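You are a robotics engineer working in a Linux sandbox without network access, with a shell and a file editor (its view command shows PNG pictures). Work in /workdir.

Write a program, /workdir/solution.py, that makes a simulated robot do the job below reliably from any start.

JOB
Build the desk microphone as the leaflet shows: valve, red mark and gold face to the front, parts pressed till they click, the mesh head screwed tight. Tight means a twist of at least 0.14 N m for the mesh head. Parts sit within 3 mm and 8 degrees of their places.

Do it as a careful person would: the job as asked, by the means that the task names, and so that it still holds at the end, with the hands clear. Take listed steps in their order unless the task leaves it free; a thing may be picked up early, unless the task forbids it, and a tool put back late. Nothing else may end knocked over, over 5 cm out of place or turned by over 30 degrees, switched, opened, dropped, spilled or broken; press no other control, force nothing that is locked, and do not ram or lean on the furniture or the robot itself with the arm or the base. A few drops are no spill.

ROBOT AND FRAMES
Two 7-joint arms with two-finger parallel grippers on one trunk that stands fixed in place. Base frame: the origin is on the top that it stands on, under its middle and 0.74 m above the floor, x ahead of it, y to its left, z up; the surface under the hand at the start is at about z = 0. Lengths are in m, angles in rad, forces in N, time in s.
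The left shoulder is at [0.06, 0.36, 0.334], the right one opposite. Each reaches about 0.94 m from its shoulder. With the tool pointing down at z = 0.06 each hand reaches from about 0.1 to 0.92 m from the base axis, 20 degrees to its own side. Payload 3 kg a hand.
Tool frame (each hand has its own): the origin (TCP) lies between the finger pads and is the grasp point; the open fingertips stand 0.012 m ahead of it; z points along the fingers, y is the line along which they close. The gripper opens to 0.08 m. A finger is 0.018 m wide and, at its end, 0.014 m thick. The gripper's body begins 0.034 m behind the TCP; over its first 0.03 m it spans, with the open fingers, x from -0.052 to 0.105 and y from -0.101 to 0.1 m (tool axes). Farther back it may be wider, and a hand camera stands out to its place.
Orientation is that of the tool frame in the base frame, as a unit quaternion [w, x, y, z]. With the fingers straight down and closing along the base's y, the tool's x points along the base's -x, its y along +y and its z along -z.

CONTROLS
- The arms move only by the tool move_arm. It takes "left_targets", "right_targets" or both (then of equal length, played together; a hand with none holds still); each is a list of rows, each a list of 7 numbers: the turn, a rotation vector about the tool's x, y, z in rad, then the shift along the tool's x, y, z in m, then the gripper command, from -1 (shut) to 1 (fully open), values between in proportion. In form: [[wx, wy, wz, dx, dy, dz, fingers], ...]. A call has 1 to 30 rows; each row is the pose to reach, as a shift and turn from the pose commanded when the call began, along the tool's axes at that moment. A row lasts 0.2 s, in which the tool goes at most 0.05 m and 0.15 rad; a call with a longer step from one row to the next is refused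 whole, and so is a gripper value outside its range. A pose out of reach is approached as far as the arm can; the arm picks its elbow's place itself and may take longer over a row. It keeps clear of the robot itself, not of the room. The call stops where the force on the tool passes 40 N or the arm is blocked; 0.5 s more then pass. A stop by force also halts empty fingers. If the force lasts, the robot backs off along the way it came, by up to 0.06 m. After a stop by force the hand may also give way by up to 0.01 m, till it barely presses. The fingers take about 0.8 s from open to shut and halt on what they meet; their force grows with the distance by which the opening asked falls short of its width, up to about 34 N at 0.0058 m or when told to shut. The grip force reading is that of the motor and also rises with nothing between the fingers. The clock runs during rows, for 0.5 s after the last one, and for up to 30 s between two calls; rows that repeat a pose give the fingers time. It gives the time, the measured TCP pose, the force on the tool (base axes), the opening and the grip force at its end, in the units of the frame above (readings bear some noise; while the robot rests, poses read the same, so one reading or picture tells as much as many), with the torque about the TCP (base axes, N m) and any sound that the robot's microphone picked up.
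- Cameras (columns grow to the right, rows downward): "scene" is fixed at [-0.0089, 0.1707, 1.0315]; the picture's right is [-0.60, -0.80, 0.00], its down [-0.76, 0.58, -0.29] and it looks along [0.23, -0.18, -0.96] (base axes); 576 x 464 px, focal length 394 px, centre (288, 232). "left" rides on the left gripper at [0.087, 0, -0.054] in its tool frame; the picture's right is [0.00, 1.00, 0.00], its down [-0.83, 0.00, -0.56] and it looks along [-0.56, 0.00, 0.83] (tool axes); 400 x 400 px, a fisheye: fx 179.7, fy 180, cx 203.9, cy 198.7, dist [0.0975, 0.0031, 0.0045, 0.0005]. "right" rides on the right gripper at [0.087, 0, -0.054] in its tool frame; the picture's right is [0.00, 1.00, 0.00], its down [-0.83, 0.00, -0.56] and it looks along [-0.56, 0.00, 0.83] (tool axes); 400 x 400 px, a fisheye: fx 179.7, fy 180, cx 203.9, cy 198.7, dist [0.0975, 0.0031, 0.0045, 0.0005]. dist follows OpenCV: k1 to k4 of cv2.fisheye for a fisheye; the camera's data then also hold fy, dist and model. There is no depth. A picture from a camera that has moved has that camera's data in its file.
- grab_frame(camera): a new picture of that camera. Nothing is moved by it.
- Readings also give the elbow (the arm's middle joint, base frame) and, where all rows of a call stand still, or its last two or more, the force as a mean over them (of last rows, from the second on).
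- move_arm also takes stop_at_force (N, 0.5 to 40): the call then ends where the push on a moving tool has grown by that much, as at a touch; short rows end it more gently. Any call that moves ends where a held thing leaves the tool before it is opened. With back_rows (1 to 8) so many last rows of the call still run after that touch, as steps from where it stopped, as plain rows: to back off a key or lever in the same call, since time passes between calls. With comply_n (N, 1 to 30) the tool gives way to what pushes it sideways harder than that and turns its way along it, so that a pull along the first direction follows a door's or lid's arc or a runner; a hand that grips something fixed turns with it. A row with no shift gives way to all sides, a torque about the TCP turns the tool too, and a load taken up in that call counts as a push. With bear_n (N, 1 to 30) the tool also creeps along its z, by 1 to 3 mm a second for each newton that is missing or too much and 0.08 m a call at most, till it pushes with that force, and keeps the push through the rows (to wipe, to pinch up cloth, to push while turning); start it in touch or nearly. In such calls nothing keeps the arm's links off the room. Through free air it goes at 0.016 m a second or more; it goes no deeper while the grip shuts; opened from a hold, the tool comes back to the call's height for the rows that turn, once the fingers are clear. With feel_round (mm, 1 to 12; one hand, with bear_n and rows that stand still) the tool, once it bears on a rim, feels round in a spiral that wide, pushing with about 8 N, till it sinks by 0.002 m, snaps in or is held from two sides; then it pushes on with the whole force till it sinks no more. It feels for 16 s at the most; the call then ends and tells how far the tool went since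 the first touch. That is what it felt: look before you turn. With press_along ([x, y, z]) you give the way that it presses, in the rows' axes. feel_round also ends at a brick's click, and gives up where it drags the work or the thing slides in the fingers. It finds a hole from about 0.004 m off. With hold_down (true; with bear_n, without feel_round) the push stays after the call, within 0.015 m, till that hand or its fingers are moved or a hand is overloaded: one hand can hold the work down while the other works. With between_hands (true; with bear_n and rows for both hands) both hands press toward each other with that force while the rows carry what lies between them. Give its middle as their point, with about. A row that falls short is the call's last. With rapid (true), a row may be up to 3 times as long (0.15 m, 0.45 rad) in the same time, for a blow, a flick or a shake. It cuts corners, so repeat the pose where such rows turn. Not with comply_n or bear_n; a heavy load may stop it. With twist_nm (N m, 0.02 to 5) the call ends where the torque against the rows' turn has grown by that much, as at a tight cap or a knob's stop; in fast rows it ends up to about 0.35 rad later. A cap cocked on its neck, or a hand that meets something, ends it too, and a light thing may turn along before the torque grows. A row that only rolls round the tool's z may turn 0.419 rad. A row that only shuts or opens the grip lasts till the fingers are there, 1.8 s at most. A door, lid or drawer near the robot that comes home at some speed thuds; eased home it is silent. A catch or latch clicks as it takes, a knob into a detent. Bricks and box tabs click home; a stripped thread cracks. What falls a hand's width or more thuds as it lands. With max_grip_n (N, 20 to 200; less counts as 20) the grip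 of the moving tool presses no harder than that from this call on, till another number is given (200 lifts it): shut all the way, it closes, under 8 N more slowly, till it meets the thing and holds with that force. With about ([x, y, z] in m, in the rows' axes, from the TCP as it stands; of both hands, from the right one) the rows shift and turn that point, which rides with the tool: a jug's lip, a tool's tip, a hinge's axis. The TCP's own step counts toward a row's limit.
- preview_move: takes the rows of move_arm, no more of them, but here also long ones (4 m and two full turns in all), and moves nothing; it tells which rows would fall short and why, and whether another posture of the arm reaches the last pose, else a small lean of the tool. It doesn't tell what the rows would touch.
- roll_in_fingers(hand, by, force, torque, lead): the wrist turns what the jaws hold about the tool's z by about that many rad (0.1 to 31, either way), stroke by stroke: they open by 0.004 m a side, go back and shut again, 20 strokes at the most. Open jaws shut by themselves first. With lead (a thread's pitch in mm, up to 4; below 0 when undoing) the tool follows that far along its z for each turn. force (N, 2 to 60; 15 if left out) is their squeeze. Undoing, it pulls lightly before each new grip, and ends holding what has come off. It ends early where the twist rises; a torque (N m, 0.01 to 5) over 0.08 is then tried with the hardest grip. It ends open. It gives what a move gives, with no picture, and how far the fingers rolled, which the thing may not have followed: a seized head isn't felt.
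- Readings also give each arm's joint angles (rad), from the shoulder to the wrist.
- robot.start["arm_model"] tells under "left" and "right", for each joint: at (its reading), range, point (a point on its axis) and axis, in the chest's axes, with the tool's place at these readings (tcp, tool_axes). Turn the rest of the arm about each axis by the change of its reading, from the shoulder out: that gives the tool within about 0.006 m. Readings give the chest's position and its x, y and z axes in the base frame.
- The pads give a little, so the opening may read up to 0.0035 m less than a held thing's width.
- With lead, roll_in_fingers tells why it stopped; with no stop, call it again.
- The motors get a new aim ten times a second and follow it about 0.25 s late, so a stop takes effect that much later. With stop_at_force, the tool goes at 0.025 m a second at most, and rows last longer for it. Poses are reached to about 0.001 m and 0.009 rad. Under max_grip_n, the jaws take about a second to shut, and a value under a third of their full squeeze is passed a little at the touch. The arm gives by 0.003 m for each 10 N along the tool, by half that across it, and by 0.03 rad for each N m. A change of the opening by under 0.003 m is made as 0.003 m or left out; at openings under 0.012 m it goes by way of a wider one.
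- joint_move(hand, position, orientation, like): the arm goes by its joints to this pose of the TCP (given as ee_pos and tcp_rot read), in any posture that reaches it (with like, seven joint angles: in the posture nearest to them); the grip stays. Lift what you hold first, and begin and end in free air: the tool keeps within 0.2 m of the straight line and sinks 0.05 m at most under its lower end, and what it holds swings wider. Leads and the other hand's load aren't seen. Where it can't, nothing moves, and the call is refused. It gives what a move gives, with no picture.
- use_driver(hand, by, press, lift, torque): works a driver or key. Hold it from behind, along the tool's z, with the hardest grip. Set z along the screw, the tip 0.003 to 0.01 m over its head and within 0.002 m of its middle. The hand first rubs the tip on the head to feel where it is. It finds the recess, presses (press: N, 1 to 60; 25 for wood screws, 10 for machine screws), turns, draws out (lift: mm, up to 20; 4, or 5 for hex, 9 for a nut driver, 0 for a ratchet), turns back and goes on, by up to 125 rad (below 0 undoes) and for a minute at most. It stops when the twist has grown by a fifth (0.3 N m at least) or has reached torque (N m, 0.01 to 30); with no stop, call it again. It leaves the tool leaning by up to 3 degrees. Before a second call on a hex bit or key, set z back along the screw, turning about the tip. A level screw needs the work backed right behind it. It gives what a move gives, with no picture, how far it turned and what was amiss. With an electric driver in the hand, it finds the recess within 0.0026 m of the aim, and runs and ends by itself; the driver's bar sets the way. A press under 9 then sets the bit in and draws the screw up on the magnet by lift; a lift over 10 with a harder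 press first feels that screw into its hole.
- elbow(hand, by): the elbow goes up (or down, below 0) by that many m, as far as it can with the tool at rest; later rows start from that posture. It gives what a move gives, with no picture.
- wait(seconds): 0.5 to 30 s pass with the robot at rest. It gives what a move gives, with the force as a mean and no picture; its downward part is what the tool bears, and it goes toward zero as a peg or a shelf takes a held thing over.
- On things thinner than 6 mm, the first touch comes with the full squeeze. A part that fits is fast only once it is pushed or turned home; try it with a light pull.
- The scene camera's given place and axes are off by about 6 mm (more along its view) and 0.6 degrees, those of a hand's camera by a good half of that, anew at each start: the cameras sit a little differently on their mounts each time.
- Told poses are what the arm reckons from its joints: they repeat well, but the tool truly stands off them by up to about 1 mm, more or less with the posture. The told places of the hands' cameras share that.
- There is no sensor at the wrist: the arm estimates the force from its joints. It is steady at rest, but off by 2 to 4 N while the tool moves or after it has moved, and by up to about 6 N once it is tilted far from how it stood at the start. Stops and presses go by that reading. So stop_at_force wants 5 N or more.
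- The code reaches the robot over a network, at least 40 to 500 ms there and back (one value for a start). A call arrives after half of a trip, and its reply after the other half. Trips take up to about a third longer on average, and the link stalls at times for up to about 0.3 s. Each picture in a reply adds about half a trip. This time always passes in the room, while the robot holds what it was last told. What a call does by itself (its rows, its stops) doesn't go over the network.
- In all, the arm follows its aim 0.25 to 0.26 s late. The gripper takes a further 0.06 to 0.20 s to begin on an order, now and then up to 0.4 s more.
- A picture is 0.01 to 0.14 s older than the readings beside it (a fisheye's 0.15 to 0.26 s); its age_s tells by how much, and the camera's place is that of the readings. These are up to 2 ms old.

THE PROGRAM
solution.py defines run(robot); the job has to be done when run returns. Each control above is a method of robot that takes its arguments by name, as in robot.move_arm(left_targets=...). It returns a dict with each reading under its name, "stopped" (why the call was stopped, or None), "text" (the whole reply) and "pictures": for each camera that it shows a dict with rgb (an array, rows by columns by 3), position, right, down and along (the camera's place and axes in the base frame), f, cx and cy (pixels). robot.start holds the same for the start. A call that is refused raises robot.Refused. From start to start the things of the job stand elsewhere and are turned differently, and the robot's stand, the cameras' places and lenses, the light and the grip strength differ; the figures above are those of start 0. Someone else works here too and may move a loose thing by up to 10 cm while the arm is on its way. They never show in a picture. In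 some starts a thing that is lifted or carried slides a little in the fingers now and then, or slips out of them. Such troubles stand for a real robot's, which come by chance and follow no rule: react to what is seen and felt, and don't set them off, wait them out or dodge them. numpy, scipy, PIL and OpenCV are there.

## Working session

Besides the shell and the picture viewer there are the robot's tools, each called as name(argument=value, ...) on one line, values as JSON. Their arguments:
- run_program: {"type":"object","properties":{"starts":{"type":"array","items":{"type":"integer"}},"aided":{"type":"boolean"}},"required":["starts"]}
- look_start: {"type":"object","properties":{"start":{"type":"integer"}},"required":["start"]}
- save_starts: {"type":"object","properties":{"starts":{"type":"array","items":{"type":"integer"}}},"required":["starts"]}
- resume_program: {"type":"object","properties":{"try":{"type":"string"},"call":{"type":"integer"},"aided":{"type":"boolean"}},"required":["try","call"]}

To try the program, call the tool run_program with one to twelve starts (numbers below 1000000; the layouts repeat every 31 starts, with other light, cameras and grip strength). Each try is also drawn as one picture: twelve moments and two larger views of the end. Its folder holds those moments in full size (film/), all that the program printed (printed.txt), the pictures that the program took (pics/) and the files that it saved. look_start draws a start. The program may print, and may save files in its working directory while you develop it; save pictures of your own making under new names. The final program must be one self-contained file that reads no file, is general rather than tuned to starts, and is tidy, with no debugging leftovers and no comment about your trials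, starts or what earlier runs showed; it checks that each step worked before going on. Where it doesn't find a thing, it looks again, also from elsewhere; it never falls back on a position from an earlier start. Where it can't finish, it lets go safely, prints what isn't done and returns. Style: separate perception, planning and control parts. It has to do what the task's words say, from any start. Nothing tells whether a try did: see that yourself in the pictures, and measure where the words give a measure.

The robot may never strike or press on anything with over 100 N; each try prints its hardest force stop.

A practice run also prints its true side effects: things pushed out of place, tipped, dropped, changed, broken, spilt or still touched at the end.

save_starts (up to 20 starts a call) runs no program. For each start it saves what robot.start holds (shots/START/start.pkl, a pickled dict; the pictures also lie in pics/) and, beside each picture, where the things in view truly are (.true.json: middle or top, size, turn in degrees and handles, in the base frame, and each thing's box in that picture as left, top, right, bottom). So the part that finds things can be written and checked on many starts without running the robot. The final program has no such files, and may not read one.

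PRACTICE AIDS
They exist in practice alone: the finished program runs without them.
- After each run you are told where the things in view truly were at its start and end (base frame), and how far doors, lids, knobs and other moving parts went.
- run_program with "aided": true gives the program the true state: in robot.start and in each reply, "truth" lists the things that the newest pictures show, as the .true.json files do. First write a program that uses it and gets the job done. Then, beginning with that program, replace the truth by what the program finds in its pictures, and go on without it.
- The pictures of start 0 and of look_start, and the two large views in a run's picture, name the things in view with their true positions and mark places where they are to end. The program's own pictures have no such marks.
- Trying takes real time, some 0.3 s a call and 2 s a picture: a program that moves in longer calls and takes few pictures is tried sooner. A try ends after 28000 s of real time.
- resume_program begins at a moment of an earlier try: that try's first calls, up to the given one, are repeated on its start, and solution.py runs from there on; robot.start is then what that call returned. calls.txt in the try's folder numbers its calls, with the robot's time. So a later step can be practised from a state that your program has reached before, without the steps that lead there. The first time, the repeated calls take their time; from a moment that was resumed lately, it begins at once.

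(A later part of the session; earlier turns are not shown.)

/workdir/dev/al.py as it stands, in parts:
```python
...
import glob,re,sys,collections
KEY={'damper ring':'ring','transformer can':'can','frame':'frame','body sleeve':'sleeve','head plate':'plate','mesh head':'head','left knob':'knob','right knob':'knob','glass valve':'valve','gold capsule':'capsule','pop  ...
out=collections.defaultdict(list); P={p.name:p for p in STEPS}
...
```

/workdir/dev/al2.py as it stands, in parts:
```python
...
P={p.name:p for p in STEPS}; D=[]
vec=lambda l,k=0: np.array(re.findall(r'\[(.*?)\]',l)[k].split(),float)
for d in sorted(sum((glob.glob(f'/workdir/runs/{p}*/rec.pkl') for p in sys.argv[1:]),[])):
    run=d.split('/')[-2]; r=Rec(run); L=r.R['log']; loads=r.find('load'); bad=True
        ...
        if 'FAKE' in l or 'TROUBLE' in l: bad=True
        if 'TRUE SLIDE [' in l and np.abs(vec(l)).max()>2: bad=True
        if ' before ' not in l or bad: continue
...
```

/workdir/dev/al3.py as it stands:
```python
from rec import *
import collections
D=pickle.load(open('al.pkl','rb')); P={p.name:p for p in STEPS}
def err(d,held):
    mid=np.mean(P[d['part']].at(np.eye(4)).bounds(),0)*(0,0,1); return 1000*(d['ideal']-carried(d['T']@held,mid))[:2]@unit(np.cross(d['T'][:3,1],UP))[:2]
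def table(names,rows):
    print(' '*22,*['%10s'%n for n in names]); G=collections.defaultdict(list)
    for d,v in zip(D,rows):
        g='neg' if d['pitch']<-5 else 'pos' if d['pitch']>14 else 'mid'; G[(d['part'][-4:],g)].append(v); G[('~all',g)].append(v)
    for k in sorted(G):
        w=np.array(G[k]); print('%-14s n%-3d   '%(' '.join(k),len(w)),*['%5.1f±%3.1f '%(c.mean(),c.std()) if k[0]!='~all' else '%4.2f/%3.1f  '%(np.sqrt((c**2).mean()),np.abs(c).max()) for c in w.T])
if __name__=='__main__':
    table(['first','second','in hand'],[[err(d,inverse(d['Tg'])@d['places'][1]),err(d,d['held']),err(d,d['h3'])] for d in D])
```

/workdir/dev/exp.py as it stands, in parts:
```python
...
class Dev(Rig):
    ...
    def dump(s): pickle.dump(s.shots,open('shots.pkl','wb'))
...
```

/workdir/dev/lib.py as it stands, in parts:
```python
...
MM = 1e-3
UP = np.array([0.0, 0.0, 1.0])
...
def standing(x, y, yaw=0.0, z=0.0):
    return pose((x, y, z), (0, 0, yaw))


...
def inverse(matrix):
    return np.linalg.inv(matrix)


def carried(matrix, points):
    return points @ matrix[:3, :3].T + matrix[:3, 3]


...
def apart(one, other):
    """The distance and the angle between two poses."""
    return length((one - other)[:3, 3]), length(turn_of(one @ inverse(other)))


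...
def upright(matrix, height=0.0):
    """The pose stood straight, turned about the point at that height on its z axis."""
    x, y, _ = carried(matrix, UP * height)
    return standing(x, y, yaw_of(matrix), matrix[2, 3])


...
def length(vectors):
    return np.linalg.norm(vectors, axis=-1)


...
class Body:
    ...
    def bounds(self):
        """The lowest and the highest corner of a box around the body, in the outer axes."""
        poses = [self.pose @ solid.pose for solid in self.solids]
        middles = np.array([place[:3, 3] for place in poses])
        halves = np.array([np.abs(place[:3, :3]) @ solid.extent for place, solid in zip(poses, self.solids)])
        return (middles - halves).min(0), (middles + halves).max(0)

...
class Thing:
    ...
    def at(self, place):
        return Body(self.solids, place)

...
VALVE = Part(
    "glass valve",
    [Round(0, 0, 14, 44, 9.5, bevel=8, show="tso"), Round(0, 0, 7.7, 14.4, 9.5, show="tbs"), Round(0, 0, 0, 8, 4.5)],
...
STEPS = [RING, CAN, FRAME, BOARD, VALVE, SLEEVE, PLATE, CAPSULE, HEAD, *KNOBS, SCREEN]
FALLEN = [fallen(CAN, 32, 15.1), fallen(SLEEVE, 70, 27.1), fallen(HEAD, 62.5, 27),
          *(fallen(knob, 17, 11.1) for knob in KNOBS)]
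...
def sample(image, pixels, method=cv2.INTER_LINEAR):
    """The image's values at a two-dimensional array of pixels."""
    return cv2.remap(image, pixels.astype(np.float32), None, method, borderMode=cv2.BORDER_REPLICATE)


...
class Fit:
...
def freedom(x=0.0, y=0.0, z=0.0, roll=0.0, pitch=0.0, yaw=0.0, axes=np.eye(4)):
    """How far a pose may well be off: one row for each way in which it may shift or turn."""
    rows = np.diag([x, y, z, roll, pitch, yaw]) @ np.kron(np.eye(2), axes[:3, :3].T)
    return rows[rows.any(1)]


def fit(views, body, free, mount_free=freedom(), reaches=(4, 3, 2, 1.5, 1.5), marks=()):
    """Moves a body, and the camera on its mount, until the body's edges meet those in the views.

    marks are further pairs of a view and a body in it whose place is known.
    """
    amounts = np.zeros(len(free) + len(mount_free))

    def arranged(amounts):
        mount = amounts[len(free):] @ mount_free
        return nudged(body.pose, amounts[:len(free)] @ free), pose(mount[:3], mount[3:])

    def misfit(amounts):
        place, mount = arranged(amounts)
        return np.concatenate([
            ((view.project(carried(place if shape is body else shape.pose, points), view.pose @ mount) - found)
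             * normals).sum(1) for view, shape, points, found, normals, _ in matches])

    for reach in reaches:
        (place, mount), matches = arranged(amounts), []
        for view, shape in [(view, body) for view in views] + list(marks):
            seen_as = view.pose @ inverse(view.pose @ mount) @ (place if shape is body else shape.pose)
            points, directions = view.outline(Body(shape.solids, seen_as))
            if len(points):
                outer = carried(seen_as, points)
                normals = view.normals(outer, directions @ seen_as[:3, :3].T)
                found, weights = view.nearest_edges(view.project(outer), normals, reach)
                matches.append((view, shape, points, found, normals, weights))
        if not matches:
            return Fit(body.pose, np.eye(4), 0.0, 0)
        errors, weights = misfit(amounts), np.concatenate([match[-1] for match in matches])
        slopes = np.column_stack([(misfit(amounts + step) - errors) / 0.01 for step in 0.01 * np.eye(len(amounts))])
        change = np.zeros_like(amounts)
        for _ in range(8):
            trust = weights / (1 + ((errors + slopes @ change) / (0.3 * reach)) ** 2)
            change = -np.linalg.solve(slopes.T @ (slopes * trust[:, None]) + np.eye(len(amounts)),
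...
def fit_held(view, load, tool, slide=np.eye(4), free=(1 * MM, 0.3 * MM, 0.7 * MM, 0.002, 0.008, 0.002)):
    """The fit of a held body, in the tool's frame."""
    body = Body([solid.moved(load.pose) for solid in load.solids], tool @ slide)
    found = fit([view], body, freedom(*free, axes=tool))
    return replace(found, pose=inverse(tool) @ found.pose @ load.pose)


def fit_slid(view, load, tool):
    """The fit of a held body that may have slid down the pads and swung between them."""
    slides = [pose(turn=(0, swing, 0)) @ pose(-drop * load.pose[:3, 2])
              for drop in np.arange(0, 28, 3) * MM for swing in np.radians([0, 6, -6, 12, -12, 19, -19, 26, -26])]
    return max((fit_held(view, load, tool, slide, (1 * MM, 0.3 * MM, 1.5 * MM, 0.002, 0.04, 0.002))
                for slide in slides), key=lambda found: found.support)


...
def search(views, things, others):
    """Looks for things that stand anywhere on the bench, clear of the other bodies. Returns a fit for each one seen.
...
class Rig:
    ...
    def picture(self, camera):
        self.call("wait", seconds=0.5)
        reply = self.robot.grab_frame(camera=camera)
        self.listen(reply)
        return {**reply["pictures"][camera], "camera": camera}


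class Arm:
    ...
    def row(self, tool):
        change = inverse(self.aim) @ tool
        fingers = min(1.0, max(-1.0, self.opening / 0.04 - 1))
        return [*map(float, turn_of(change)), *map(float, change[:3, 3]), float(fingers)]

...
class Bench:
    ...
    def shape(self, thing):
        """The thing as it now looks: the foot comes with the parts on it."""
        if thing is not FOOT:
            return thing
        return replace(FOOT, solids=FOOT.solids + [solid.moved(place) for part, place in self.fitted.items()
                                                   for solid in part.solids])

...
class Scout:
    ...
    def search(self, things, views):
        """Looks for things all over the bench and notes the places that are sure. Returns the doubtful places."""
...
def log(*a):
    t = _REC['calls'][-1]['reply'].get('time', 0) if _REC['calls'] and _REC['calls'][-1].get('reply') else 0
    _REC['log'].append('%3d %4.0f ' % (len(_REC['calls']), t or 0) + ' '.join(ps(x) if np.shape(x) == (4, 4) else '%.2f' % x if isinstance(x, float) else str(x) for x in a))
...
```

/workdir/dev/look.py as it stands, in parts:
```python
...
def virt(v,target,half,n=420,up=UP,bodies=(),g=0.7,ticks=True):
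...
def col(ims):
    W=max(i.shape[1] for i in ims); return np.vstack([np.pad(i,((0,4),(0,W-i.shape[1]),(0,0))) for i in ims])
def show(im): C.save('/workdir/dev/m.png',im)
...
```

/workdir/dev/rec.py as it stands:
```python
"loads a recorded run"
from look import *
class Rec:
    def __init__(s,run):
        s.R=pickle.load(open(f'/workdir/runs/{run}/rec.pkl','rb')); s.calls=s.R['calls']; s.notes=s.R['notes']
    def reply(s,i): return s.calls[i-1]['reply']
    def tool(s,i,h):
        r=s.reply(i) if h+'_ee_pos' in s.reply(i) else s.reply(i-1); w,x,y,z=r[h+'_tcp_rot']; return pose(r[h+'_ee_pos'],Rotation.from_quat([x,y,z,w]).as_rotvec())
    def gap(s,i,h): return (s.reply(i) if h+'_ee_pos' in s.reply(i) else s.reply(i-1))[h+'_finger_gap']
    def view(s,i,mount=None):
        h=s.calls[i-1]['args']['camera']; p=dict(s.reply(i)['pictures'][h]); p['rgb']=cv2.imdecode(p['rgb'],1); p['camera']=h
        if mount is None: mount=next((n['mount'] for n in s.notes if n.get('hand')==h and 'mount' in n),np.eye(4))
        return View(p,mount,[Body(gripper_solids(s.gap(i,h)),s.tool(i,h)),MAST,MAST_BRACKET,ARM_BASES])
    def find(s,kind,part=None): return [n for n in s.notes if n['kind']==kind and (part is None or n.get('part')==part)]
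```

```bash
cd /workdir/dev; cat exp.py | head -20; cat > al4.py <<'EOF'
from al3 import *
import lib, inspect
from multiprocessing import Pool
src=inspect.getsource(lib.fit).replace("amounts = np.zeros(len(free) + len(mount_free))","amounts = np.zeros(len(free) + len(mount_free)+1)").replace("mount = amounts[len(free):] @ mount_free","mount = amounts[len(free):-1] @ mount_free")
src=src.replace("* normals).sum(1) for view, shape, points, found, normals, _ in matches])","* normals).sum(1)+amounts[-1]*BLUR*bias for (view, shape, points, found, normals, _),bias in zip(matches,biases)])").replace("carried(place if shape is body else shape.pose, points), view.pose @ mount","carried(place, points*(1+SCALE*amounts[-1])), view.pose @ mount")
src=src.replace("(place, mount), matches = arranged(amounts), []","(place, mount), matches, biases = arranged(amounts), [], []").replace("                matches.append(","                biases.append(np.log(sample(view.tones,(found+2*normals)[None])[0].mean(1)/sample(view.tones,(found-2*normals)[None])[0].mean(1)))\n                matches.append(")
exec(src,lib.__dict__)
def tones(v,g):
    v.tones=cv2.GaussianBlur((v.rgb+0.01)**g*255*(0.5/g)*0.3**(0.5-g),(0,0),0.7); return v
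R={}
def one(d):
    if d['run'] not in R: R.clear(); R[d['run']]=Rec(d['run'])
    r=R[d['run']]; part=P[d['part']]; out=[]
    V=[r.view(i,d['mount']) for i in (*d['looks'],d['last'])]
    for SC,BL,g,pr in CASES:
        lib.SCALE,lib.BLUR=SC,BL; V=[tones(v,g) for v in V]
        p1=lib.fit([V[0]],part.at(upright(d['places'][1])),freedom(2*MM,2*MM,yaw=0.03*part.keyed)).pose
        p2=lib.fit([V[1]],part.at(p1),freedom(pr*MM,pr*MM,yaw=0.03*part.keyed)).pose
        held=inverse(d['Tg'])@p2; held[:3,:3]=d['held'][:3,:3]; held[1,3]=d['held'][1,3]
        h3=lib.fit_held(V[2],part.at(held),d['T']).pose
        out+=[err(d,inverse(d['Tg'])@p1),err(d,held),err(d,h3)]
    return out
CASES=eval(sys.argv[1])
D[:]=[d for d in D if d['part']!='glass valve']
with Pool(2) as p: rows=p.map(one,D,8)
table([f'{k}:{n}' for k in range(len(CASES)) for n in ('1st','2nd','hand')],rows)
EOF
time python al4.py "[(0,0,0.5,2),(0.02,0,0.5,1),(0,2,0.5,2),(0,0,1,2)]"
```

```text
"helpers for experiments"
import sys, pickle, time, os
sys.path.insert(0,'/workdir/dev')
from lib import *
np.set_printoptions(precision=4,suppress=True,linewidth=170)
SHORT={'microphone foot':'foot','damper ring':'ring','green amplifier board':'board','body sleeve':'sleeve','transformer can':'can','microphone frame':'frame','glass valve':'valve','head plate':'plate','gold capsule':'capsule','mesh head':'head','cream knob':'knob','pop screen':'screen','microphone leaflet':'leaflet'}
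def truths(lst):
    out={}
    for t in lst:
        n=SHORT.get(t['name'])
        if not n: continue
        if n=='knob': n='knob2' if 'knob1' in out else 'knob1'
        out[n]=standing(t['centre'][0],t['centre'][1],math.radians(t['yaw']+90),t['foot_top_z'][0])
    if 'board' in out and abs(out['board'][0,3]-0.32)<0.004: out['board'][0,3]-=0.004
    return out
HULL=dict(foot=[Block(0,0,0,28,125,152),Round(12,0,28,50,10),Block(-47,0,28,44,16,16),Round(-40,54,28,44,6),Round(-40,-54,28,44,6),Round(38,54,28,37,6)],
 ring=[Round(0,0,0,10,25)],can=[Round(0,0,0,32,15)],frame=[Round(0,0,0,22,27),Block(8,0,22,82,8,46)],board=[Block(0,0,0,56,8,40)],valve=[Round(0,0,0,46,9.5)],
 sleeve=[Round(0,0,0,70,27)],plate=[Round(0,0,0,21,27)],capsule=[Block(0,0,0,49,12,32)],head=[Round(0,0,0,63,27)],knob1=[Round(0,0,0,17,11)],knob2=[Round(0,0,0,17,11)],
 screen=[Block(0,0,0,102,10,10),Block(0,0,102,172,10,70)],
 leaflet=[Block(0,0,0,300,6,420,frame=pose((-0.0965,0,0),(0,math.radians(28),0))),Block(70,0,0,265,50,420)])
                            0:1st      0:2nd     0:hand      1:1st      1:2nd     1:hand      2:1st      2:2nd     2:hand      3:1st      3:2nd     3:hand
 can mid       n1       -0.2±0.0   -0.1±0.0    0.3±0.0   -0.1±0.0   -0.1±0.0   -0.1±0.0   -0.2±0.0   -0.1±0.0    0.7±0.0   -0.2±0.0   -0.0±0.0    0.5±0.0 
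 can neg       n30       0.1±0.7   -0.1±0.8    0.0±0.5    0.1±0.7   -0.1±0.7   -0.0±0.7    0.1±0.7   -0.1±0.8    0.1±0.6    0.1±0.7   -0.1±0.8    0.0±0.5 
eeve mid       n14       0.2±0.8    0.2±0.9   -0.5±0.6    0.1±0.8    0.1±0.8    0.1±0.8    0.3±0.8    0.1±0.8   -0.4±0.6    0.2±0.8    0.2±0.9   -0.5±0.6 
eeve neg       n12      -0.3±0.8   -0.3±0.9   -0.0±0.7   -0.3±0.8   -0.3±0.9    0.1±0.6   -0.2±0.8   -0.3±0.9   -0.1±0.7   -0.3±0.8   -0.3±0.9   -0.1±0.7 
eeve pos       n2       -1.9±0.8   -2.3±0.6   -2.4±1.1   -1.9±0.8   -2.1±0.6   -1.8±0.7   -1.7±0.8   -2.2±1.1   -2.3±0.8   -1.9±0.8   -2.3±0.7   -2.5±1.0 
head mid       n7       -0.6±0.7   -0.4±0.3   -0.9±0.3   -0.7±0.8   -0.4±0.6   -0.4±0.4   -0.5±0.8   -0.4±0.3   -0.7±0.3   -0.6±0.7   -0.4±0.3   -0.8±0.3 
head neg       n13      -0.6±0.6   -0.7±0.8   -0.8±0.5   -0.8±0.8   -0.6±0.6   -0.5±0.6   -0.7±0.8   -0.7±0.6   -0.7±0.5   -0.6±0.6   -0.6±0.6   -0.8±0.5 
head pos       n1       -1.8±0.0   -2.5±0.0   -2.9±0.0   -1.7±0.0   -2.2±0.0   -2.2±0.0   -1.8±0.0   -2.5±0.0   -2.2±0.0   -1.8±0.0   -2.5±0.0   -2.7±0.0 
knob mid       n1       -1.6±0.0   -0.9±0.0   -1.1±0.0   -1.7±0.0   -1.4±0.0   -1.2±0.0   -1.2±0.0   -0.9±0.0   -0.9±0.0   -1.6±0.0   -1.1±0.0   -1.2±0.0 
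knob neg       n31       0.4±1.1    0.2±1.2    0.4±0.9    0.3±1.1    0.2±1.1    0.4±0.9    0.3±1.1    0.2±1.2    0.3±0.8    0.4±1.2    0.2±1.2    0.3±0.8 
knob pos       n6       -0.8±1.3   -1.2±1.4   -1.1±1.2   -0.8±1.3   -1.0±1.2   -0.9±1.1   -0.7±1.3   -0.9±1.3   -0.9±1.1   -0.7±1.3   -1.2±1.4   -1.1±1.2 
late mid       n11       0.4±0.8    0.6±0.8    0.6±0.6    0.4±0.8    0.6±0.8    0.7±0.7    0.4±0.8    0.6±0.8    0.7±0.6    0.4±0.8    0.5±0.9    0.4±0.7 
late neg       n6        0.5±0.7    0.7±0.6    0.7±0.2    0.5±0.7    0.8±0.8    1.1±0.6    0.5±0.7    0.7±0.7    0.7±0.3    0.4±0.6    0.8±0.7    0.7±0.3 
late pos       n8        1.1±0.9    1.4±1.9    1.4±1.6    1.3±0.9    1.4±1.8    1.4±1.7    1.3±0.9    1.4±1.7    1.4±1.7    1.2±0.9    0.7±2.2    0.7±2.1 
rame mid       n19      -0.4±0.6   -0.4±0.7   -0.4±0.6   -0.4±0.6   -0.4±0.7   -0.2±0.7   -0.4±0.6   -0.4±0.7   -0.4±0.6   -0.3±0.6   -0.4±0.7   -0.4±0.6 
rame neg       n9       -0.6±0.7   -0.3±0.6   -0.3±0.5   -0.7±0.7   -0.3±0.6   -0.3±0.6   -0.6±0.7   -0.3±0.6   -0.3±0.5   -0.6±0.7   -0.3±0.6   -0.3±0.5 
rame pos       n3       -0.9±0.5   -0.9±0.3   -1.0±0.3   -0.9±0.5   -0.8±0.3   -0.8±0.3   -0.5±0.5   -0.7±0.3   -0.9±0.3   -0.6±0.5   -0.8±0.3   -0.9±0.3 
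ring neg       n24       0.2±0.3    0.1±0.3   -0.4±0.4    0.2±0.3    0.1±0.4    0.1±0.4    0.2±0.3    0.1±0.3   -0.4±0.4    0.2±0.3    0.1±0.3   -0.4±0.4 
ring pos       n10      -0.2±0.6   -0.3±1.4   -0.8±1.0   -0.1±0.6   -0.3±1.3   -0.5±1.2   -0.3±0.6   -0.3±1.4   -0.8±1.0   -0.2±0.6   -0.2±1.4   -0.7±1.0 
~all mid       n53     0.83/2.1   0.84/2.0   0.80/1.7   0.86/2.2   0.87/2.0   0.79/1.8   0.84/2.3   0.82/1.9   0.78/1.7   0.82/2.0   0.84/2.0   0.80/1.7  
~all neg       n125    0.86/2.3   0.89/2.7   0.74/1.9   0.89/3.0   0.87/2.7   0.78/2.1   0.87/2.6   0.87/2.7   0.71/1.6   0.86/2.3   0.87/2.7   0.72/1.7  
~all pos       n30     1.29/3.0   1.87/5.1   1.76/4.6   1.32/3.2   1.72/4.7   1.67/4.7   1.29/3.3   1.75/4.4   1.70/4.5   1.25/3.0   1.86/4.4   1.76/4.2  
real	0m24.136s
user	0m44.867s
sys	0m1.470s
```

```bash
cd /workdir/dev; python - <<'EOF'
t=open('al4.py').read()
t=t.replace("for SC,BL,g,pr in CASES","for SC,BL,g,pr,z1,z in CASES").replace("freedom(2*MM,2*MM,yaw=0.03*part.keyed)).pose","freedom(2*MM,2*MM,z1*MM,yaw=0.03*part.keyed)).pose; p1[2,3]=0").replace("freedom(pr*MM,pr*MM,yaw","freedom(pr*MM,pr*MM,z*MM,yaw")
t=t.replace("        h3=lib","        hk=held.copy(); p2[2,3]=0; held=inverse(d['Tg'])@p2; held[:3,:3]=d['held'][:3,:3]; held[1,3]=d['held'][1,3]\n        h3=lib").replace("part.at(held),d['T']","part.at(hk),d['T']")
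open('al4.py','w').write(t)
EOF
python al4.py "[(0,0,0.5,2,0,1),(0,0,0.5,2,1,1),(0.01,0,0.5,0.7,0,0.7),(0,2,0.5,0.7,0,0.7)]" | grep -E "1st|pos|~all"
```

```text
                            0:1st      0:2nd     0:hand      1:1st      1:2nd     1:hand      2:1st      2:2nd     2:hand      3:1st      3:2nd     3:hand
eeve pos       n2       -1.9±0.8   -2.6±0.7   -2.7±1.0   -2.4±0.8   -2.7±0.7   -2.7±1.0   -1.8±0.8   -2.0±0.7   -2.0±0.9   -1.7±0.8   -2.3±0.9   -2.5±0.8 
head pos       n1       -1.8±0.0   -3.0±0.0   -3.1±0.0   -2.2±0.0   -3.0±0.0   -3.1±0.0   -1.7±0.0   -2.1±0.0   -2.4±0.0   -1.8±0.0   -2.3±0.0   -2.1±0.0 
knob pos       n6       -0.8±1.3   -0.8±1.3   -0.7±1.2   -0.9±1.3   -0.8±1.3   -0.8±1.2   -0.8±1.3   -0.8±1.3   -0.7±1.1   -0.7±1.3   -0.7±1.3   -0.7±1.2 
late pos       n8        1.1±0.9    1.1±1.1    1.1±1.0    0.4±0.9    0.9±1.1    1.0±1.0    1.3±0.9    1.2±1.0    1.2±1.0    1.3±0.9    1.3±1.1    1.2±1.2 
rame pos       n3       -0.9±0.5   -0.9±0.3   -1.0±0.3   -1.0±0.5   -0.9±0.3   -1.0±0.3   -0.9±0.5   -0.8±0.4   -0.9±0.4   -0.5±0.5   -0.5±0.3   -0.8±0.3 
ring pos       n10      -0.2±0.6   -1.0±0.8   -1.4±0.6   -0.7±0.4   -1.1±0.5   -1.6±0.4   -0.1±0.7   -0.4±0.7   -0.8±0.6   -0.3±0.6   -0.5±0.6   -1.0±0.4 
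~all mid       n53     0.83/2.1   0.91/2.1   0.87/1.8   0.95/3.0   1.07/3.9   0.89/2.0   0.87/2.1   0.86/2.3   0.76/1.7   0.84/2.3   0.89/2.4   0.82/1.8  
~all neg       n125    0.86/2.3   0.86/2.6   0.73/1.8   0.90/3.5   0.93/4.5   0.74/2.0   0.86/2.4   0.84/2.5   0.72/2.0   0.87/2.6   0.88/2.6   0.72/1.6  
~all pos       n30     1.29/3.0   1.59/3.4   1.67/3.7   1.29/3.2   1.57/3.4   1.67/3.7   1.31/3.2   1.38/3.3   1.39/3.3   1.29/3.3   1.41/3.5   1.50/3.6  
```

```bash
cd /workdir/dev; python al4.py "[(0,0,0.5,0.7,0,0.7),(0,0,0.5,0.5,0,1),(0.01,0,0.5,0.5,0,0.7)]" | grep -E "1st|late pos|~all"; cat > h5.py <<'EOF'
"slid fit on racked parts"
from rec import *
import glob,re,sys,collections
from multiprocessing import Pool
P={p.name:p for p in STEPS}
def one(d):
    run=d.split('/')[-2]; r=Rec(run); out=[]
    for n in r.find('load'):
        part=P.get(n['part'])
        if not part or not part.slot: continue
        g=[x for x in r.find('gripped',part.name) if x['call']<n['call']]
        if not g or r.calls[n['call']-1]['name']!='grab_frame': continue
        v=r.view(n['call'],n['mount']); T=r.tool(n['call'],n['hand']); load=part.at(g[-1]['held'])
        f=fit_held(v,load,T); s=fit_slid(v,load,T); ts=[l for l in r.R['log'] if l.split()[:1]==[str(n['call'])] and 'TRUE SLIDE [' in l]
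        tr=length(np.array(re.search(r'\[(.*?)\]',ts[0])[1].split(),float)) if ts else -1
        out.append((part.name,run,n['call'],tr,f.support,f.count,s.support,s.count,*apart(s.pose,f.pose)))
    return out
if __name__=='__main__':
    with Pool(2) as p: rows=sum(p.map(one,sorted(sum((glob.glob(f'/workdir/runs/{p}*/rec.pkl') for p in sys.argv[1:]),[]))),[])
    pickle.dump(rows,open('h5.pkl','wb'))
    for name in sorted({x[0] for x in rows}):
        w=[x for x in rows if x[0]==name and x[3]<3]; a=np.array([x[4:] for x in w]); far=(a[:,4]>0.0025)|(a[:,5]>0.09)
        print(name,len(w),'held support',np.percentile(a[:,0],[0,5,50]),'count',np.percentile(a[:,1],[0,50]),'far',far.sum(),'margins',np.sort((a[:,2]-a[:,0])[far])[-5:])
        print(*['   %s %d true %.0f held %.2f/%d slid %.2f/%d by %.3f %.2f'%x[1:] for x in rows if x[0]==name and x[3]>=3][:6],sep='\n')
EOF
time python h5.py 06; python - <<'EOF'
from rec import *
r=Rec('065_start122'); ims=[]
for nm in ('pop screen','gold capsule','green board','glass valve'):
    n=r.find('load',nm)[0]; g=r.find('gripped',nm)[0]; part={p.name:p for p in STEPS}[nm]; T=r.tool(n['call'],n['hand']); b=part.at(T@g['held']); lo,hi=b.bounds()
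    ims.append(virt(r.view(n['call']),(lo+hi)/2+UP*0.02*(nm[0]=='p'),(hi-lo)[2]*0.7,380,bodies=[b]))
show(row(ims))
EOF
```

```text
                            0:1st      0:2nd     0:hand      1:1st      1:2nd     1:hand      2:1st      2:2nd     2:hand
late pos       n8        1.1±0.9    1.1±1.0    1.1±0.9    1.1±0.9    1.1±1.0    1.1±0.9    1.3±0.9    1.3±1.0    1.3±0.9 
~all mid       n53     0.83/2.1   0.86/2.0   0.84/1.7   0.83/2.1   0.88/2.2   0.84/1.6   0.87/2.1   0.86/2.2   0.75/1.6  
~all neg       n125    0.86/2.3   0.86/2.6   0.74/1.8   0.86/2.3   0.85/2.6   0.74/1.9   0.86/2.4   0.84/2.5   0.72/2.0  
~all pos       n30     1.29/3.0   1.46/3.2   1.57/3.7   1.29/3.0   1.41/3.1   1.54/3.7   1.31/3.2   1.35/3.3   1.36/3.3  
glass valve 61 held support [0.1786 0.2447 0.5832] count [33. 38.] far 43 margins [0.2415 0.2445 0.2561 0.3081 0.3107]

gold capsule 47 held support [0.3111 0.3399 0.5922] count [40. 42.] far 45 margins [0.2907 0.2915 0.2939 0.3682 0.372 ]

green board 61 held support [0.25   0.3939 0.8036] count [25. 31.] far 49 margins [0.3237 0.3276 0.3439 0.5043 0.5453]

pop screen 36 held support [0.5506 0.5852 0.7203] count [130. 138.] far 2 margins [0.0702 0.09  ]
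   065_start122 877 true 19 held 0.54/138 slid 0.73/123 by 0.019 0.01
   065_start122 881 true 20 held 0.54/140 slid 0.70/118 by 0.022 0.08
   065_start122 885 true 19 held 0.50/133 slid 0.77/123 by 0.019 0.00
   065_start122 989 true 18 held 0.45/137 slid 0.70/133 by 0.022 0.11
   065_start122 992 true 19 held 0.47/140 slid 0.65/136 by 0.022 0.11
   065_start122 1099 true 24 held 0.46/140 slid 0.59/125 by 0.022 0.02
real	1m58.405s
user	3m49.108s
sys	0m0.449s
```

View /workdir/dev/m.png

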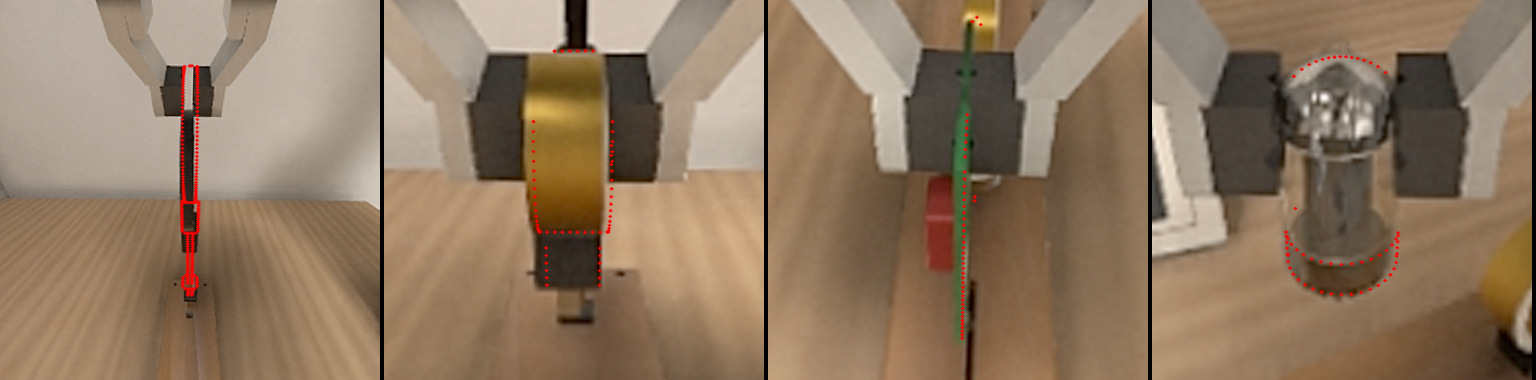

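```bash
cd /workdir; python - <<'EOF'
import glob,collections,numpy as np
T=collections.defaultdict(list); B=collections.defaultdict(list)
for f in glob.glob('runs/06*/log.txt')+glob.glob('runs/05[5-9]*/log.txt'):
    part=''; n=0
    for l in open(f):
        w=l.split()
        if '-----' in l: part=w[-1]
        if w[2:3]==['before']: n=0
        if w[2:3]==['touch']:
            n+=1
            if n<=4: T[part].append(float(w[3]))
        if w[2:3]==['press']: B[part].append(float(w[3].split(':')[0]))
for p in T:
    c=collections.Counter(np.round(T[p]).astype(int)); print(p,' '.join(f'{k}:{c[k]}' for k in sorted(c)),'| press from',np.percentile(B[p],[50,90,100]).round(1))
EOF
dev/L 065_start133 150 | sed -n '/FAKE drop left knob/,/fit the pop/p' | grep -E "FAKE|search|plan|right|touch|press|after|SLIDE" | head -30;  dev/L 065_start118 150 | sed -n '/FAKE drop mesh/,$p' | grep -v "~" | head -50
```

```text
ring -2:1 -1:16 0:16 5:1 9:1 10:17 | press from [-0.5  0.1  2.9]
can 1:7 2:22 7:2 | press from [1.6 2.1 2.2]
frame 0:3 1:25 2:4 10:2 | press from [1.  1.4 3.7]
board -1:1 0:28 24:1 40:1 50:1 55:9 56:5 57:2 58:7 59:27 60:1 | press from [0.  0.2 0.4]
valve 2:16 3:2 5:9 6:9 7:10 | press from [2.1 2.7 2.8]
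sleeve -1:6 0:15 1:3 2:1 4:2 12:1 19:7 20:7 22:3 23:3 24:2 25:2 30:1 62:1 63:3 64:2 | press from [0.1 0.8 1.8]
plate 0:3 1:11 2:8 3:4 4:1 5:2 6:1 | press from [1.2 3.  3.1]
capsule 1:10 2:4 3:1 4:1 5:1 6:2 7:7 8:10 | press from [1.3 2.  2.4]
knob 1:23 2:9 3:1 5:1 7:1 8:1 10:9 11:4 12:8 13:2 | press from [1.1 5.3 6. ]
screen -5:3 1:16 2:2 12:1 13:3 14:3 15:2 19:2 20:2 32:2 33:2 | press from [0.8 1.3 5.3]
863 1173 FAKE drop left knob from [0.265 0.077 0.099] speed 0.11
866 1178 FAKE fell [([0.285, 0.112, 0.009], 180), ([0.243, 0.221, 0.009], 0)]
872 0 search left knob [285. 110.7 0.] [0. 0. -0.] 0.47 0.45 0
875 0 search left knob [284.9 110.6 0.] [0. 0. 0.] 0.49 0.52 1
878 0 search left knob [284.6 110.7 0.] [0. 0. 0.] 0.49 0.56 2
881 0 search fallen left knob [285.3 110.4 0.] [0. 0. 158.4] 0.55 0.52 3
881 0 righting 3.77
881 0 plan fallen left knob right cost 3.77 pitch 25 [2. 0.5 -0.8 2.3 -0.2 0.5 1.9] slack 5
897 0 TRUE SLIDE None
901 0 TRUE SLIDE None
903 1244 ~ move_arm STOP 14 (right hand): 
912 0 search fallen left knob [178.4 121.9 0.] [-0. -0. -126.2] 0.73 0.56 1
915 0 search fallen left knob [178.3 122.1 0.] [-0. -0. -124.1] 0.80 0.54 2
915 0 righting 4.29
915 0 plan fallen left knob right cost 4.29 pitch 20 [1.7 0.3 -0.5 2.6 -0.6 -0. 0.9] slack 5
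930 0 TRUE SLIDE None
934 0 TRUE SLIDE None
936 1294 ~ move_arm STOP 17 (right hand): 
945 0 search left knob [178.2 118.7 0.] [0. 0. 0.] 0.65 0.55 1
948 0 search left knob [178.1 118.4 0.] [0. 0. 0.] 0.68 0.55 2
948 0 plan left knob right cost 3.01 pitch -20 [1.2 0.4 0.2 2.1 -0.1 1. 0.1] slack 5
963 0 TRUE SLIDE [-0.3 -0.1 0.4] tilt 0
966 0 TRUE SLIDE [-0.4 0.4 0.4] tilt 0
970 0 TRUE SLIDE [-0. 0.4 0.5] tilt 0
974 1344 ~ move_arm STOP 7 (right hand): 
974 1344 touch 0.6 [-1.3, -0.9, 0.0] [0.261 -0.194]
980 1350 press 0.5:-2,-0,6 0.5:-3,-1,9 0.4:-3,-2,12 0.4:-0,-1,14 0.4:-1,-1,14 -0.5:-4,-2,15
985 0 after [-0.4 0.1 0.2] [0. 0. -0.] 0.85 46
985 0 ----- fit the right knob
985 0 plan right knob right cost 4.25 pitch 20 [1.2 0.5 0. 2.2 0. 0.1 -0.1] slack 5
559 681 FAKE drop mesh head from [0.148 0.035 0.105] speed 0.15
562 685 FAKE fell [([0.283, 0.07, 0.026], 90)]
562 685 TROUBLE dropped
567 0 search fallen mesh head [289.7 -582.6 0.] [-0. -0. -179.8] 0.60 0.27 0
571 0 search fallen mesh head [64.1 -2.4 0.] [0. 0. -88.] 0.43 0.49 1
577 0 search fallen mesh head [-1. -482.7 0.] [0. 0. 165.3] 0.58 0.29 0
581 0 search fallen mesh head [62.7 244.6 0.] [0. 0. -53.] 0.35 0.50 0
588 0 search fallen mesh head [429.8 446.8 0.] [0. 0. 84.9] 0.37 0.37 0
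592 0 search fallen mesh head [38.6 -448.7 0.] [-0. -0. -142.2] 0.36 0.34 1
592 0 TROUBLE the right arm did not get through: the robot refused the move
597 0 search fallen mesh head [53.1 -450.3 0.] [0. 0. 49.9] 0.35 0.32 1
603 0 search fallen mesh head [494.7 -58.8 0.] [-0. -0. -103.6] 0.52 0.29 0
610 0 search fallen mesh head [45.2 244. 0.] [0. 0. -8.] 0.29 0.38 1
616 0 search fallen mesh head [46.9 272.7 0.] [-0. -0. -148.7] 0.46 0.35 2
619 0 search fallen mesh head [709.1 174.2 0.] [0. 0. 103.2] 0.28 0.37 0
625 0 search fallen mesh head [44.9 279.7 0.] [0. 0. -11.1] 0.38 0.33 3
631 0 search mesh head [67.7 -280.9 0.] [0. 0. 0.] 0.33 0.31 0
637 0 search fallen mesh head [42.2 4.3 0.] [0. 0. 134.4] 0.29 0.33 2
641 0 search fallen mesh head [476.9 -142.7 0.] [-0. -0. -167.5] 0.28 0.32 1
649 0 search fallen mesh head [707.2 -339.3 0.] [0. 0. 89.1] 0.32 0.62 0
653 0 search fallen mesh head [44.9 279.7 0.] [0. 0. -11.1] 0.38 0.30 3
658 0 search fallen mesh head [44.9 279.7 0.] [0. 0. -11.1] 0.38 0.30 3
661 0 search fallen mesh head [577.4 139.1 0.] [0. 0. 172.5] 0.38 0.27 1
666 0 search fallen mesh head [647. 132.4 0.] [0. 0. 173.4] 0.42 0.31 2
670 0 search fallen mesh head [639.5 133.1 0.] [0. 0. 173.4] 0.40 0.31 2
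673 0 search fallen mesh head [639.5 133.1 0.] [0. 0. 173.4] 0.40 0.31 2
676 0 search fallen mesh head [639.5 133.1 0.] [0. 0. 173.4] 0.40 0.31 2
682 0 search fallen mesh head [639.5 133.1 0.] [0. 0. 173.4] 0.40 0.31 2
688 0 search fallen mesh head [639.5 133.1 0.] [0. 0. 173.4] 0.40 0.31 2
691 0 search fallen mesh head [639.5 133.1 0.] [0. 0. 173.4] 0.40 0.31 2
697 0 search fallen mesh head [639.5 133.1 0.] [0. 0. 173.4] 0.40 0.31 2
700 0 search fallen mesh head [639.5 133.1 0.] [0. 0. 173.4] 0.40 0.31 2
700 0 TROUBLE not to be seen: mesh head
704 0 search left knob [320.9 71.8 0.] [0. 0. 0.] 0.73 0.39 1
704 0 search right knob [243.8 191.3 0.] [0. 0. 0.] 0.50 0.56 0
704 0 search fallen mesh head [270.2 116.3 0.] [0. 0. 106.2] 0.49 0.57 1
713 0 search right knob [244.1 191.3 0.] [0. 0. 0.] 0.87 0.52 2
713 0 search fallen mesh head [281.1 77.9 0.] [0. 0. 107.9] 0.65 0.46 1
716 0 search fallen mesh head [283.3 71.5 0.] [0. 0. -71.9] 0.83 0.46 2
716 0 righting inf
716 0 plan fallen mesh head right cost 1.56 pitch 0 [1.1 0.2 0. 2.4 -0. 0.5 0.8] slack 4
720 0 check fallen mesh head [282.9 71.2 0.] [0. 0. -72.1] 0.75 106
724 0 check fallen mesh head [282.8 70.9 0.] [0. 0. -71.5] 0.65 147
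724 0 at grip [-0.9 0.3 -0.1] [-0. 0. 0.4]
726 1086 gripped gap 42.5 40.60 [-0.3, -0.4, 1.5]
728 1089 TROUBLE the fingers missed the fallen mesh head
728 1089 righting inf
728 1089 plan fallen mesh head right cost 1.57 pitch 0 [1.1 0.2 0. 2.4 -0. 0.5 0.8] slack 4
732 0 check fallen mesh head [282.3 72.2 0.] [0. 0. -70.7] 0.27 106
732 0 search fallen mesh head [503.2 125.6 0.] [-0. -0. -165.4] 0.61 0.40 0Traceback (most recent call last):
  File "<stdin>", line 14, in <module>
    return _quantile_unchecked(
        a, q, axis, out, overwrite_input, method, keepdims, weights)
    return _ureduce(a,
                    func=_quantile_ureduce_func,
    ...<5 lines>...
                    overwrite_input=overwrite_input,
                    method=method)
    r = func(a, **kwargs)
    result = _quantile(arr,
                       quantiles=q,
    ...<2 lines>...
                       out=out,
                       weights=wgt)
    slices_having_nans = np.isnan(arr[-1, ...])
                                  ~~~^^^^^^^^^
IndexError: index -1 is out of bounds for axis 0 with size 0
```

```bash
cd /workdir; dev/L 065_start136 130 | grep -E "FAKE|TROUBLE|righting|plan fallen|thud|-----" | sed -n 7,60p; dev/L 065_start131 130 | sed -n '/FAKE drop transformer/,$p' | head -24;  dev/L 065_start134 130 | sed -n '/FAKE drop transformer/,$p' | grep -v "search.* 0\.[0-4]. 0\... .$" | head -40
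```

```text
255 0 ----- fit the body sleeve
262 0 TROUBLE no longer in its place: body sleeve
278 345 FAKE drop body sleeve from [0.292 0.259 0.158] speed 0.13
279 346 ~ move_arm heard: thud
281 349 FAKE fell [([0.307, 0.356, 0.027], 90)]
281 349 TROUBLE dropped
342 0 TROUBLE not to be seen: right knob
431 0 righting 11.82
431 0 plan fallen body sleeve left cost 11.82 pitch -50 [0.4 0.2 -0.4 2.5 0.1 1.3 -0.1] slack -1
490 0 TROUBLE not to be seen: body sleeve
619 0 ----- fit the head plate
665 0 ----- fit the gold capsule
753 0 ----- fit the mesh head
774 1177 FAKE drop mesh head from [0.2 0.175 0.116] speed 0.19
775 1178 ~ move_arm heard: thud
777 1182 FAKE fell [([0.199, 0.176, 0.032], 0)]
777 1182 TROUBLE dropped
815 0 ----- screw the mesh head tight
1070 1525 ----- fit the left knob
1089 1551 FAKE drop left knob from [0.293 0.059 0.095] speed 0.17
1092 1555 FAKE fell [([0.427, 0.008, 0.011], 90), ([0.173, 0.482, 0.011], 90)]
1092 1555 TROUBLE dropped
1117 0 righting inf
1117 0 TROUBLE neither hand can get at the fallen left knob
1127 0 righting inf
1127 0 plan fallen left knob left cost 13.33 pitch 10 [0.9 0.3 -0.2 2.4 -0.3 0.3 1.] slack -2
1189 0 TROUBLE not to be seen: left knob
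1285 0 righting 3.51
1285 0 plan fallen left knob right cost 3.51 pitch 25 [0.9 1. 0.4 1.1 -0.5 1.5 -3.3] slack 5
1341 2049 TROUBLE no longer in its place: foot
1361 0 ----- fit the right knob
1361 0 righting inf
1361 0 TROUBLE neither hand can get at the fallen right knob
1373 0 TROUBLE neither hand can get at the right knob
1415 0 TROUBLE not to be seen: right knob
1427 0 TROUBLE neither hand can get at the right knob
1440 0 TROUBLE neither hand can get at the right knob
1449 0 TROUBLE neither hand can get at the right knob
1471 0 TROUBLE neither hand can get at the right knob
1491 0 TROUBLE neither hand can get at the right knob
134 214 FAKE drop transformer can from [0.369 0.004 0.092] speed 0.10
137 218 FAKE fell [([0.362, -0.027, 0.015], 90)]
137 218 TROUBLE dropped
143 0 search fallen transformer can [321.1 99.6 0.] [0. 0. 34.2] 0.35 0.41 1
146 0 search transformer can [105.4 269.9 0.] [0. 0. 0.] 0.46 0.37 0
149 0 search transformer can [75.8 269.6 0.] [0. 0. 0.] 0.45 0.50 1
152 0 search transformer can [533.5 462.2 0.] [0. 0. -0.] 0.50 0.40 0
159 0 search transformer can [63.1 268.4 0.] [0. 0. 0.] 0.36 0.51 2
165 0 search transformer can [63.3 269.7 0.] [0. 0. 0.] 0.39 0.53 3
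168 0 search fallen transformer can [316.3 72.3 0.] [0. 0. 48.1] 0.65 0.34 4
168 0 righting inf
168 0 plan fallen transformer can left cost 14.89 pitch -30 [1.5 0.1 -0.5 2.6 -0.7 0.7 -0.7] slack -3
175 0 check fallen transformer can [316.2 72.4 0.] [0. 0. 48.1] 0.06 19
175 0 search fallen transformer can [526.7 150.3 0.] [0. 0. -78.8] 0.64 0.34 1
175 0 TROUBLE no longer in its place: transformer can
181 0 search fallen transformer can [360.6 -26.7 0.] [0. 0. -85.] 0.79 0.31 1
184 0 search fallen transformer can [360.6 -26.9 0.] [0. 0. -84.8] 0.89 0.21 2
184 0 righting inf
184 0 TROUBLE neither hand can get at the fallen transformer can
187 0 search fallen transformer can [360.3 -19. 0.] [0. 0. 94.3] 0.65 0.30 1
190 0 search fallen transformer can [56.2 -3.9 0.] [0. 0. -82.7] 0.38 0.49 0
193 0 search fallen transformer can [60.7 269.3 0.] [0. 0. 168.6] 0.62 0.51 0
196 0 search transformer can [72.8 270.2 0.] [0. 0. 0.] 0.47 0.46 1
200 0 search fallen transformer can [551.1 217.5 0.] [0. 0. -60.8] 0.44 0.30 0
116 174 FAKE drop transformer can from [0.375 0.049 0.096] speed 0.12
117 175 ~ move_arm heard: thud
119 178 FAKE fell [([0.368, 0.032, 0.016], 0)]
119 178 TROUBLE dropped
125 0 search transformer can [367.9 32.2 0.] [0. 0. -0.] 0.82 0.70 1
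128 0 search transformer can [367.9 32.2 0.] [0. 0. -0.] 0.90 0.74 2
128 0 plan transformer can right cost 3.09 pitch -10 [1. 0.3 -0.1 2.3 0.1 0.7 0.1] slack 4
132 0 check transformer can [368.2 32. 0.] [0. 0. -0.] 0.73 53
136 0 check transformer can [368. 32.4 0.] [0. 0. -0.] 0.72 93
136 0 at grip [-0.1 -0.8 -0.5] [-0. 0. -0.1]
138 211 gripped gap 29.4 39.30 [0.1, 2.0, 2.4]
142 214 ~ move_arm STOP 4 (right hand): the held thing left the tool; the commanded pose is now the
142 214 TROUBLE the transformer can slipped out of the fingers
146 0 search fallen transformer can [398.8 5.4 0.] [0. 0. -38.1] 0.74 0.33 1
152 0 search fallen transformer can [390.2 12.9 0.] [0. 0. -39.8] 0.59 0.22 2
188 0 TROUBLE not to be seen: transformer can
191 0 redness 0.32
191 0 redness 0.33
191 0 redness 0.01
191 0 redness 0.01
191 0 redness 0.00
191 0 redness 0.00
191 0 redness 0.00
191 0 redness 0.00
191 0 redness 0.00
191 0 redness 0.00
191 0 search left knob [330.4 240.8 0.] [0. 0. 0.] 0.78 0.56 1
191 0 search body sleeve [132.2 143.2 0.] [0. 0. 0.] 0.81 0.43 0
191 0 search frame [186.9 -217.9 0.] [0. 0. 2.6] 0.70 0.53 0
191 0 search mesh head [230.1 217.6 0.] [0. 0. 0.] 0.75 0.42 0
191 0 search right knob [407.4 128.3 0.] [0. 0. 0.] 0.72 0.44 1
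191 0 search fallen transformer can [167.1 -249.1 0.] [0. 0. 84.3] 0.67 0.39 0
218 0 redness 1.12
218 0 redness 1.12
218 0 search head plate [205.3 -296.8 0.] [0. 0. 4.] 0.87 0.74 3
218 0 search frame [189.2 -215.4 0.] [0. 0. 1.1] 0.76 0.67 3
218 0 search mesh head [233.6 216.4 0.] [0. 0. 0.1] 0.71 0.54 2
218 0 search body sleeve [136.5 142. 0.] [0. 0. 0.1] 0.63 0.37 2
224 0 search fallen transformer can [392.5 9.1 0.] [0. 0. 142.3] 0.66 0.36 1
227 0 righting inf
```

```bash
cd /workdir/dev; python - <<'EOF'
from rec import *
r=Rec('065_start118'); H=FALLEN[2]; b=H.at(standing(0.2828,0.0709,math.radians(-71.5)))
ims=[virt(r.view(i),(0.283,0.07,0.027),0.06,300,bodies=[b]*(i<730)) for i in (716,720,724,732)]
r=Rec('065_start131'); i=[k for k in range(138,200) if r.calls[k-1]['name']=='grab_frame'][2]; ims.append(virt(r.view(i),(0.362,-0.027,0.015),0.09,300))
r=Rec('065_start134'); i=[k for k in range(200,600) if r.calls[k-1]['name']=='grab_frame']; i=min(i,key=lambda k:length(r.view(k).eye-(0.399,0.006,0))); ims.append(virt(r.view(i),(0.399,0.006,0.015),0.09,300))
show(col([row(ims[:3]),row(ims[3:])]))
r=Rec('065_start136'); last=None
for i,c in enumerate(r.calls,1):
    t=[(x['name'][-4:],*x['centre']) for x in (c.get('reply') or {}).get('truth') or () if x['name'][-4:] in('knob','foot')]
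    if len(t)==3 and t!=last: print(i,t); last=t
    if i>500: break
EOF
```

```text
1 [('foot', 0.301, -0.067, 0.025), ('knob', 0.306, 0.134, 0.009), ('knob', 0.304, 0.226, 0.009)]
279 [('foot', 0.301, -0.067, 0.025), ('knob', 0.306, 0.134, 0.009), ('knob', 0.188, 0.276, 0.011)]
280 [('foot', 0.301, -0.067, 0.025), ('knob', 0.306, 0.134, 0.009), ('knob', 0.176, 0.448, 0.011)]
281 [('foot', 0.301, -0.067, 0.025), ('knob', 0.306, 0.134, 0.009), ('knob', 0.173, 0.482, 0.011)]
```

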